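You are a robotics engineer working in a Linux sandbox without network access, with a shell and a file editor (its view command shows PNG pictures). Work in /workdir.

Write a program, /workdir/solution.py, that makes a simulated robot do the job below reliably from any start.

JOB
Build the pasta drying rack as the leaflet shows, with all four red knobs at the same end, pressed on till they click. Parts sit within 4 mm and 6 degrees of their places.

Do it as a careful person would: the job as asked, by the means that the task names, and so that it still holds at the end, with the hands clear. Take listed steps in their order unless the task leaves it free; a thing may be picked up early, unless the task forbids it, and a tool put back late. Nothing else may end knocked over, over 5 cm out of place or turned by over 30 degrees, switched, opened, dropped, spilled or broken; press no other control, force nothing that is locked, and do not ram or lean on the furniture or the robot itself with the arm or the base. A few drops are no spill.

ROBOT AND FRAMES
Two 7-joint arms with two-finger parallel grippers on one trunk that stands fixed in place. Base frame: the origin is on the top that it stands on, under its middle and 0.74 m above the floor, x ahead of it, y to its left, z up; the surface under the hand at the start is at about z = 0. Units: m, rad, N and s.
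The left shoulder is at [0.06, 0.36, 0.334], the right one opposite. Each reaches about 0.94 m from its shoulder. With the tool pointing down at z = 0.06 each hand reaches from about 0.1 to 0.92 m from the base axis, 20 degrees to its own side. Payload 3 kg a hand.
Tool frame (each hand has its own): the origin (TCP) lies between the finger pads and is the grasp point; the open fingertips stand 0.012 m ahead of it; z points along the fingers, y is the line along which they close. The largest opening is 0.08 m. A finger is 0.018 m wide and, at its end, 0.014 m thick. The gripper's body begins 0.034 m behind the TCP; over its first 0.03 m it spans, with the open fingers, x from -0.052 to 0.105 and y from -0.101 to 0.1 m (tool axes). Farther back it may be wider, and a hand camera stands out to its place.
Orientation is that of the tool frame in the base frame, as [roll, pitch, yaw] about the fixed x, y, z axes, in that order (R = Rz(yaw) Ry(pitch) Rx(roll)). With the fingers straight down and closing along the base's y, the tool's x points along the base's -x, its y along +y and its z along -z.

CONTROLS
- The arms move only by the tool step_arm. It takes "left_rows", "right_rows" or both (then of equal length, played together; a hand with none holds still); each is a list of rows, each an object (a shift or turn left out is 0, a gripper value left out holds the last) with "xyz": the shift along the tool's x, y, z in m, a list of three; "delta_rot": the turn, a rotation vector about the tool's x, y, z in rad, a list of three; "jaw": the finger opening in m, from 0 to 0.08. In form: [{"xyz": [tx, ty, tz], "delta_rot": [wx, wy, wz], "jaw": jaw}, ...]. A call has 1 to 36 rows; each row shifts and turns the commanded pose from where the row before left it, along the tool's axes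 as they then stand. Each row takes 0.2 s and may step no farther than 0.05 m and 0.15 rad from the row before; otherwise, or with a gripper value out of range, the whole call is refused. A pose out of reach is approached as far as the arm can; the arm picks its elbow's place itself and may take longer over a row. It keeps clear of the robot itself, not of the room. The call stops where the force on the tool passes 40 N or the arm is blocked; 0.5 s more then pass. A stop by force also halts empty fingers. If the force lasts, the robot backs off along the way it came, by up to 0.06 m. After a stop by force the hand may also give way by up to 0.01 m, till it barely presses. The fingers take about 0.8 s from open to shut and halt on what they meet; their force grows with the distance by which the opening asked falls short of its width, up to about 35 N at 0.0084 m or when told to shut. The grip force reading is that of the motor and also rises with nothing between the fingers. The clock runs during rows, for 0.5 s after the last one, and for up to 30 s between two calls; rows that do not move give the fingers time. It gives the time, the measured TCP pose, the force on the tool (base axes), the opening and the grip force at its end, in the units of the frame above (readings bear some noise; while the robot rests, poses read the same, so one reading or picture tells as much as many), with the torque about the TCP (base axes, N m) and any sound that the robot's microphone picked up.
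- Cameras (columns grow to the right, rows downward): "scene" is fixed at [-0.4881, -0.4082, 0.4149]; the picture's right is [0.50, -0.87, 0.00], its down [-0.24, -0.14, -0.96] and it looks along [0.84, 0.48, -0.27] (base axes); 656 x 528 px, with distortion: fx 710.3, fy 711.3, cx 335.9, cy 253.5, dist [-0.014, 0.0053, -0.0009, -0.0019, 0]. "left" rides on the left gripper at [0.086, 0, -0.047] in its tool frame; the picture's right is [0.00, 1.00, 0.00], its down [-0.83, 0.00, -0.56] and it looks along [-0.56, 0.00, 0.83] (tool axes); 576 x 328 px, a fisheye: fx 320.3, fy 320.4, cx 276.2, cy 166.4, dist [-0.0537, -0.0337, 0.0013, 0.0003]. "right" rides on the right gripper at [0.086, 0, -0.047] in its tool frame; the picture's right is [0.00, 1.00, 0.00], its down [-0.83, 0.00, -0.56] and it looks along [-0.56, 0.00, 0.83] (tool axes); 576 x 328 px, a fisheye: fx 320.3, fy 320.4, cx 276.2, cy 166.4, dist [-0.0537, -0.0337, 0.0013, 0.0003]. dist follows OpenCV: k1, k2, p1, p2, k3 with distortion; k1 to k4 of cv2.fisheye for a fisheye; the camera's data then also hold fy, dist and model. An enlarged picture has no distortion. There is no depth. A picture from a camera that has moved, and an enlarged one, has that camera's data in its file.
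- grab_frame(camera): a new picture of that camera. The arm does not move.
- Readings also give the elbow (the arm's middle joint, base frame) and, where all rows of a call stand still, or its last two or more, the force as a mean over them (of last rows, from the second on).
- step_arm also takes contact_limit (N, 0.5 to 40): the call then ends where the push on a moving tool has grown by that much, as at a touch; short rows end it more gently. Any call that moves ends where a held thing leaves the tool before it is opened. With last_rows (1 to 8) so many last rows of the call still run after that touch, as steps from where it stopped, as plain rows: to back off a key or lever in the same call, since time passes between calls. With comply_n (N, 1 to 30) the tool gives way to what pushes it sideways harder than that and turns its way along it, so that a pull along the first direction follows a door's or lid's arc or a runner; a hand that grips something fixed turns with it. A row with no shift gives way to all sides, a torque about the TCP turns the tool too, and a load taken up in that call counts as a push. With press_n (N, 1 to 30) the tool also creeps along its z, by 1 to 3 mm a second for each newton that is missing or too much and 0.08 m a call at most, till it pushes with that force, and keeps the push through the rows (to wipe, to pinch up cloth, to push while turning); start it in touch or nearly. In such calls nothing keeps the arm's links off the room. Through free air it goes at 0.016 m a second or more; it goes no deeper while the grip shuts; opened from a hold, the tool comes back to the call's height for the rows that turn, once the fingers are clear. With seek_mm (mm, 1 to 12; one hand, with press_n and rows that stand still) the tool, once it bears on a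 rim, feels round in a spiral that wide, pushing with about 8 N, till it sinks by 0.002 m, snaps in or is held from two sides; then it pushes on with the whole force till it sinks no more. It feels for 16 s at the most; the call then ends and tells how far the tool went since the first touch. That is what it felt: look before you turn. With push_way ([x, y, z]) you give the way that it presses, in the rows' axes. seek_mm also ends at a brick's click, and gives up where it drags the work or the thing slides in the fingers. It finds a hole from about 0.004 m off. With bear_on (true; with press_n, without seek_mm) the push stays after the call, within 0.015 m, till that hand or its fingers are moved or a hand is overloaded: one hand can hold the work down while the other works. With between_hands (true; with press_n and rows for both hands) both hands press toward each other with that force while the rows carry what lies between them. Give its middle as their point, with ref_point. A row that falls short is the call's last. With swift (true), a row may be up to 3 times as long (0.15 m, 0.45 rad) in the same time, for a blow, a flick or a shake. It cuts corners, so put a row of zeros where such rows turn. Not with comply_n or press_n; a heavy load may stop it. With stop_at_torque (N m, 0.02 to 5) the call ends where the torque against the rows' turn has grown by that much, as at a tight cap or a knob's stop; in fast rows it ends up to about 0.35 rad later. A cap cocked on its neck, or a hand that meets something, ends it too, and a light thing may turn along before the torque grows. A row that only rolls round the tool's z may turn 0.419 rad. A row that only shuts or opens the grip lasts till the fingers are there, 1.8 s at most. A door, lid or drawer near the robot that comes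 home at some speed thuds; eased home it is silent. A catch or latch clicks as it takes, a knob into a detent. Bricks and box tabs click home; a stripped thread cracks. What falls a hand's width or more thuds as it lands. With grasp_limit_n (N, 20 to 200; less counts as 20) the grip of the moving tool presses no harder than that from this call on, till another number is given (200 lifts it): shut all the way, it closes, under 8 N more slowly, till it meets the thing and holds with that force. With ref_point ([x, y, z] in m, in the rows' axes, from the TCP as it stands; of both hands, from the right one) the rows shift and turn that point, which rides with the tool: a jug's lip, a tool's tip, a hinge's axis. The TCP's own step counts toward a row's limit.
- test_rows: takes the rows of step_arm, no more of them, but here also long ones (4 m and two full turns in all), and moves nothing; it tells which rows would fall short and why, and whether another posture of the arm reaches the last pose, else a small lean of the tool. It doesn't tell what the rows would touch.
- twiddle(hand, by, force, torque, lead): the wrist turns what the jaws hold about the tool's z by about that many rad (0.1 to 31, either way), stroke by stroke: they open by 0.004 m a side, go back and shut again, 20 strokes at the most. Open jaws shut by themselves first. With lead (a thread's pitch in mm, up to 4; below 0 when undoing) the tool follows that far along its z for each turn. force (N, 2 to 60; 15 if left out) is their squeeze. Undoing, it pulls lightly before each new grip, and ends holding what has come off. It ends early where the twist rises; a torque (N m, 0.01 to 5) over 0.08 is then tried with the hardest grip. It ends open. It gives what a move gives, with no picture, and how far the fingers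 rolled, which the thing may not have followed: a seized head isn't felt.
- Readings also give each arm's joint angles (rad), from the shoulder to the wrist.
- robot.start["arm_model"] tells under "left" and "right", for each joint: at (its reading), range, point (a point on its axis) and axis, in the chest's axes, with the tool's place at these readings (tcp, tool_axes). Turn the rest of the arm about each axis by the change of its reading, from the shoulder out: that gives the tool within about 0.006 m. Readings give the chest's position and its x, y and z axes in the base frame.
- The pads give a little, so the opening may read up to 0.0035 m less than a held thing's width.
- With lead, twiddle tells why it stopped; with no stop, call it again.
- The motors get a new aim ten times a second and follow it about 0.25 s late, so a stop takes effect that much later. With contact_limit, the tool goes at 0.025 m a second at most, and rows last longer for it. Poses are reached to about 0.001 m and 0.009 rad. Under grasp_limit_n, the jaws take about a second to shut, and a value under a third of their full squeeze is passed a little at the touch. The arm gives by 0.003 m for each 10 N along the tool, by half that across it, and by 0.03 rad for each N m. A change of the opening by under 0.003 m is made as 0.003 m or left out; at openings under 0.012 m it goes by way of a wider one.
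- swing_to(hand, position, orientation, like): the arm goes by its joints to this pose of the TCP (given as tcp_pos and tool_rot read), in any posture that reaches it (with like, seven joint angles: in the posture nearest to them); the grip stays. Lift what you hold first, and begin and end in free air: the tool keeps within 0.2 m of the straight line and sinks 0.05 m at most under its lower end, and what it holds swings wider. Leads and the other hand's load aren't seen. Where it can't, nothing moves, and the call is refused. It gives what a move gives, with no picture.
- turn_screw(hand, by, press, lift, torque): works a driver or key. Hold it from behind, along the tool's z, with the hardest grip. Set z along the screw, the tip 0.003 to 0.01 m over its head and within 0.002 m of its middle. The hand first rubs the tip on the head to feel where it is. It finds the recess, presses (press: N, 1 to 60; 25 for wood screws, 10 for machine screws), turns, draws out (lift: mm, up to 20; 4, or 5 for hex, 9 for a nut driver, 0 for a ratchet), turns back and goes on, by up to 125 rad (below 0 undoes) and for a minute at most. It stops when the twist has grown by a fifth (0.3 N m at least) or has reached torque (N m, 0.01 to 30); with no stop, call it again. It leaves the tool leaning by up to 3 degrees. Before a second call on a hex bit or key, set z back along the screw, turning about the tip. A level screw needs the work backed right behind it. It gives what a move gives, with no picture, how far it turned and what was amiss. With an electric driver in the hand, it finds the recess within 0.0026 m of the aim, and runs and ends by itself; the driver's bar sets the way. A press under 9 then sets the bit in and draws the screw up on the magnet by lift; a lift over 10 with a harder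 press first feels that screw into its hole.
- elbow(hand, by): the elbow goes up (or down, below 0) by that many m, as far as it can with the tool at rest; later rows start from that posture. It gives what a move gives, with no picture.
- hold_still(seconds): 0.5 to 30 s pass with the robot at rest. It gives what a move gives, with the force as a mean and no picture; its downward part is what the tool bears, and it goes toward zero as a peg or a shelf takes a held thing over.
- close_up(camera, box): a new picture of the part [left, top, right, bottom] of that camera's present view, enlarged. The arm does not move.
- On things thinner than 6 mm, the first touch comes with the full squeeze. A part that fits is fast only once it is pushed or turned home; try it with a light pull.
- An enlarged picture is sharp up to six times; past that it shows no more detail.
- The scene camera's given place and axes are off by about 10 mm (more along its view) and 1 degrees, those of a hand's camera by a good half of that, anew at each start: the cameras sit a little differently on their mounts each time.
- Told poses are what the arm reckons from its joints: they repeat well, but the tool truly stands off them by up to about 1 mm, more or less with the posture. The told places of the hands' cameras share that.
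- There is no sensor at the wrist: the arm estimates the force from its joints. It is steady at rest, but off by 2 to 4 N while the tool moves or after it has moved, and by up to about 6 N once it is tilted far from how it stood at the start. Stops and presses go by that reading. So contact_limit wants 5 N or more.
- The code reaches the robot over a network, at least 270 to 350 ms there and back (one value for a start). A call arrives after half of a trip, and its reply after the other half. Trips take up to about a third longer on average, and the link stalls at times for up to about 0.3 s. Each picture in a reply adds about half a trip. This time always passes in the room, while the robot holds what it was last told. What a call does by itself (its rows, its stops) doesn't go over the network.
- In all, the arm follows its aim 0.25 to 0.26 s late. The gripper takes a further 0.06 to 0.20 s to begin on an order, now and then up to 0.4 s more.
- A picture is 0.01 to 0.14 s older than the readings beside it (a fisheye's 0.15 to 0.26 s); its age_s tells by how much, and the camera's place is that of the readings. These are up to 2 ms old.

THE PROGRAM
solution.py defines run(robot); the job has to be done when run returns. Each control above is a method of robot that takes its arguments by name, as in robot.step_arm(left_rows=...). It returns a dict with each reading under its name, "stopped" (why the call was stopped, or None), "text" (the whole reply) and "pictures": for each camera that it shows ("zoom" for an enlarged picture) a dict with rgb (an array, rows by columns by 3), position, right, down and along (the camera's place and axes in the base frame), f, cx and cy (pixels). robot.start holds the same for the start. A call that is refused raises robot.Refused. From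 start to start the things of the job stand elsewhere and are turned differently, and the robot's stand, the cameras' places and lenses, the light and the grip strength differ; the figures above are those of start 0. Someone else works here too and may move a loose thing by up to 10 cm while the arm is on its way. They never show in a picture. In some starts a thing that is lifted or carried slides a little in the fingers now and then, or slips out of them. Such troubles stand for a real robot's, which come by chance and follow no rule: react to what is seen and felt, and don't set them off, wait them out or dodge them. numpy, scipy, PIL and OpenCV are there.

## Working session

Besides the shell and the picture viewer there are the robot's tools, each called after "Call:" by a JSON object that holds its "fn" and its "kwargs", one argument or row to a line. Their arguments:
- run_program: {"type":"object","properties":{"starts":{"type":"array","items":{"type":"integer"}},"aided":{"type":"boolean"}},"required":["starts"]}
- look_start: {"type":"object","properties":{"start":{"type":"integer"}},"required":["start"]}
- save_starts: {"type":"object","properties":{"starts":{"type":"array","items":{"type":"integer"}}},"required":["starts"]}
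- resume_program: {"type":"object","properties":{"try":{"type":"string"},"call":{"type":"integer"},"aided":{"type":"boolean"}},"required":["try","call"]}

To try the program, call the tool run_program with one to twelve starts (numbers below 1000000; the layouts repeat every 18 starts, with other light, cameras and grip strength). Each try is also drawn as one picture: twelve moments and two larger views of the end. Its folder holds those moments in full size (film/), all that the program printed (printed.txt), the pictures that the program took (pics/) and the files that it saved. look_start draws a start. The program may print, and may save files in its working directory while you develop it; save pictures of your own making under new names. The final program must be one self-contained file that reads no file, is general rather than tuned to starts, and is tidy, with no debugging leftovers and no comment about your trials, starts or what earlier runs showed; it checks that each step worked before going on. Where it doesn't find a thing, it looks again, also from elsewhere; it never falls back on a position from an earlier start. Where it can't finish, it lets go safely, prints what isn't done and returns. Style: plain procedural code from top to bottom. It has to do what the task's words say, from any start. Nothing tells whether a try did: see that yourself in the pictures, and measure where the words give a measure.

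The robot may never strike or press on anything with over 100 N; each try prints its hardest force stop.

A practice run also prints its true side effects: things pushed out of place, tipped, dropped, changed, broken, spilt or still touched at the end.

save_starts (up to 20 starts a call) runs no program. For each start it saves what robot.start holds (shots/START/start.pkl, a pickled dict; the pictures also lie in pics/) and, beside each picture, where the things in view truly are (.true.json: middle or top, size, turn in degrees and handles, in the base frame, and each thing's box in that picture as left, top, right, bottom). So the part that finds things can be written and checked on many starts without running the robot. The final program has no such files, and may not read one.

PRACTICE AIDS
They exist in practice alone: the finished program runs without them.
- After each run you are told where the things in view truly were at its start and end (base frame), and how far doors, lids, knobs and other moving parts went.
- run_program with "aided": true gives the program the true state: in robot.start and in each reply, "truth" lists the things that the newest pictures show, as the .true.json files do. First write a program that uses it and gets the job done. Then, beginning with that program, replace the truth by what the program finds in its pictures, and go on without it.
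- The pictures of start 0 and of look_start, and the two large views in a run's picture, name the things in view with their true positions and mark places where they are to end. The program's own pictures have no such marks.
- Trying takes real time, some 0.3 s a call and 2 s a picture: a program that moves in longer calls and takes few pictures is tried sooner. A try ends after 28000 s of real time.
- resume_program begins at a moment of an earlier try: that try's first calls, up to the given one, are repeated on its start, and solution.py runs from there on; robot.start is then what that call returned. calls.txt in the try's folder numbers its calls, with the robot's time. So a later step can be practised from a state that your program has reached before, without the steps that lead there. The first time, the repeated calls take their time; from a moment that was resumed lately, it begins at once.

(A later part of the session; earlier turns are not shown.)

View /workdir/runs/053_start218/film.png

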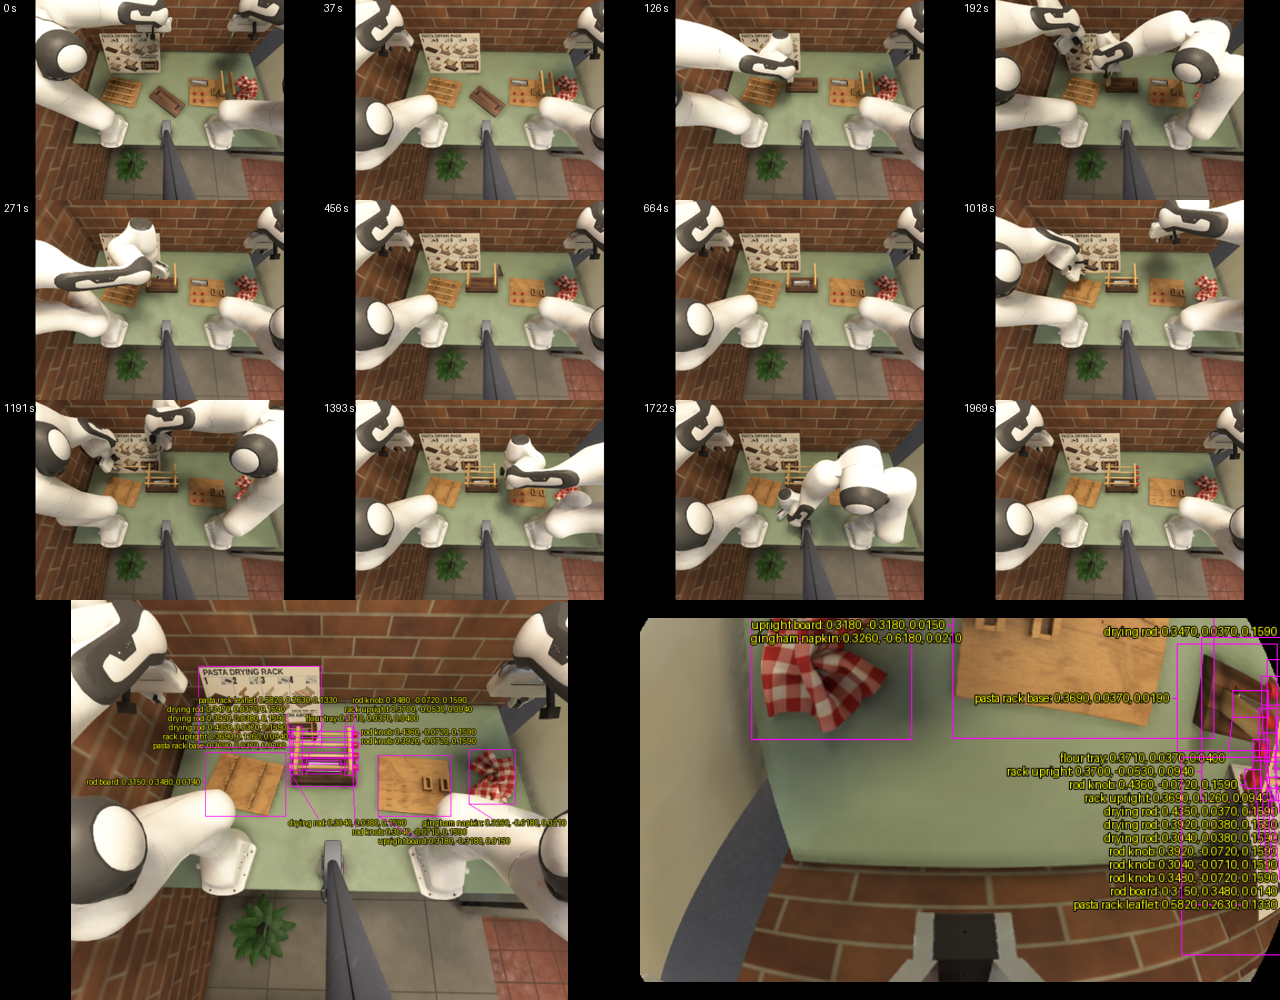

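```bash
cd /workdir && grep -n "heard\|click" solution.py; echo ----; sed -n '/^def fit_knob/,/^def [a-z_]*(/p' solution.py | head -90; echo ----; sed -n '/^def attempt/,$p' solution.py; echo ----; grep -n -i "start [0-9]\|trial\|earlier run\|TODO\|np.save\|imwrite\|sleep" solution.py
```

```text
230:    S.heard += [row for row in reply['text'].split('\n') if row.startswith('heard')]
1605:KNOB_SEAT = SHAFT - 0.002  # where the middle of a knob that has clicked lies on its rod
1623:    S.heard = []
1629:def clicked():
1630:    return any('snap' in sound or 'click' in sound for sound in S.heard)
1634:    """Presses a knob on with the right fingers till it clicks; the left ones make up for what they give."""
1644:        if clicked() or S.read['stopped'] or force('right') @ along > 33:
1647:    require(clicked(), 'the knob did not click')
1678:    S.chest, S.heard, S.in_vain = frame(start['chest position']), [], 0
----
def fit_knob(y):
    """Presses a knob on with the right fingers till it clicks; the left ones make up for what they give."""
    if looks_like(inspect()[1], KNOB, knob_place(y, 0.001)):
        lay_fingers('left', S.rack['rod', y], rod_place(y, HEAD))
    else:
        slip_knob_on(y)
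    along, stand = rod_place(y)[:3, 0], tool('left')[:3, 3]
    lay_fingers('right', S.rack['rod', y], knob_place(y, KNOB_HALF + 0.002) @ turn('z', 180))
    for _ in range(20):
        give = (stand - tool('left')[:3, 3]) @ along
        slide_both(left=np.clip(give, 0, 0.001) * along, right=-0.0008 * along)
        if clicked() or S.read['stopped'] or force('right') @ along > 33:
            break
    slide_both(12, left=-0.024 * along, right=0.024 * along)
    require(clicked(), 'the knob did not click')
    enlist(note(KNOB, knob_place(y)), y)


# ---------------------------------------------------------------- truing up

def stands_true(within):
----
def attempt(step, *arguments, tries=9):
    """Does a step. After a setback it draws back, looks at the rack and begins anew, now and then with a new grip."""
    for count in range(tries):
        try:
            for hand in HANDS:
                if count % 4 == 3 and laden(hand) and S.held[hand].shape is not UPRIGHT:
                    put_back(hand)
            if count and S.rack:
                find_rack()
            return step(*arguments)
        except Setback as trouble:
            print(f'Setback: {trouble}.')
            S.in_vain += 1
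            for hand in HANDS:
                draw_back(hand)
    raise Setback(f'{tries} tries have failed')


def clear_hands():
    """Lays down what a hand still holds, and takes both hands out of the way."""
    for hand in sorted(HANDS, key=laden):
        try:
            put_back(hand)
            require(park(hand), 'its way is blocked')
        except Setback as trouble:
            print(f'The {hand} hand is not at its rest: {trouble}.')


def run(robot):
    begin(robot)
    steps = [('finding the parts', look_around), ('setting the base', set_base),
             *((f'upright {n}', fit_upright, x) for n, x in enumerate((-SLOT_X, SLOT_X), 1)),
             ('the tray', fit_tray),
             *((f'rod {n}', fit_rod, y) for n, y in enumerate(HOLES, 1)),
             *((f'knob {n}', fit_knob, y) for n, y in enumerate(HOLES, 1)),
             ('truing up', true_up)]
    try:
        while steps:
            attempt(*steps[0][1:])
            steps.pop(0)
        print('The rack is built.')
    except Setback as trouble:
        print(f'Giving up, as {trouble}. Not done: {", ".join(step[0] for step in steps)}.')
    clear_hands()
----
608:        def offsets(trial):
609:            return [((project(s.picture, apply(place(trial), s.points)) - s.pixels) * s.normals).sum(1)
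659:def best_fit(pictures, shape, trials, spread, enough, favour=0., reaches=WIDE, **options):
660:    """Locates a part from each trial pose in turn till its share is enough; gives the best pose and its share.
662:    The first trial's fit stands unless another one is better by more than favour.
665:    for guess in trials:
685:    trials = np.array(list(product(ticks, ticks, np.arange(-0.036, 0.0361, 0.0024))), np.float32)
692:            u, v = np.clip(np.rint(project(picture, point - trials)).astype(int), 0, len(smooth) - 1).T
696:    rough = S.eye[hand] @ frame(trials[score.argmax()])
931:    trials = [twist([*middle + 0.008 * rise * unit(above.pose[:3, 3] - middle), 0.14 * roll, 0.14 * pitch, 0])
934:    trials[1:] = [trial for trial in trials[1:] if vacant(shape, trial)]
937:    rough, _ = best_fit(pictures, shape, trials, spread, 0.9, 0.08, pointing=pointing)
985:    trials = [shift(x, y) @ rough for x, y in product((0, -0.001, 0.001), repeat=2)]
986:    pose, share = best_fit([picture], thing.shape, trials, spread, 0.9, reaches=[0.0007], apart=[thing])
1240:    trials = sorted(likely_poses(part), key=lambda trial: norm(gap(trial, part.pose)))
1241:    guess, _ = best_fit(pictures, part.shape, trials, play, 0.9, apart=[part], pointing=pointing)
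1253:    trials = [frame(0.005 * slid * way) @ tool(hand) @ turn('y', 3 * turned) @ held.pose
1257:    pose, share = best_fit(pictures, held.shape, trials[:1] if S.threaded else trials, spread, 0.72, 0.08)
1547:    trials = [hole @ turn('y', dip) @ turn('z', yaw) @ shift((inv(hole) @ rod.pose)[0, 3])
1550:    aimed, _ = best_fit(pictures, ROD, trials, spread, 0.7)
```

View /workdir/runs/053_start214/film.png

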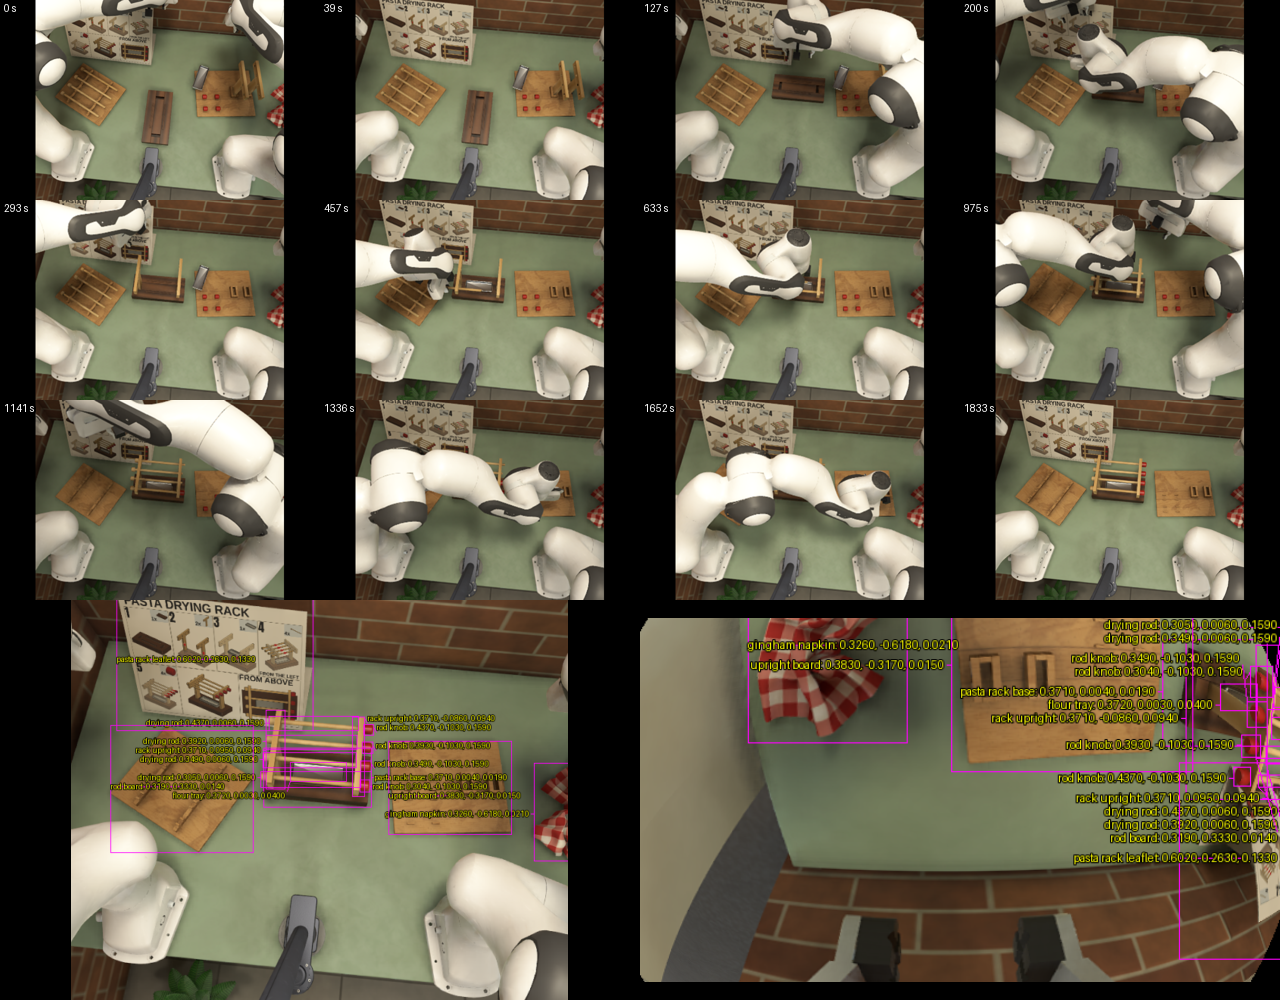

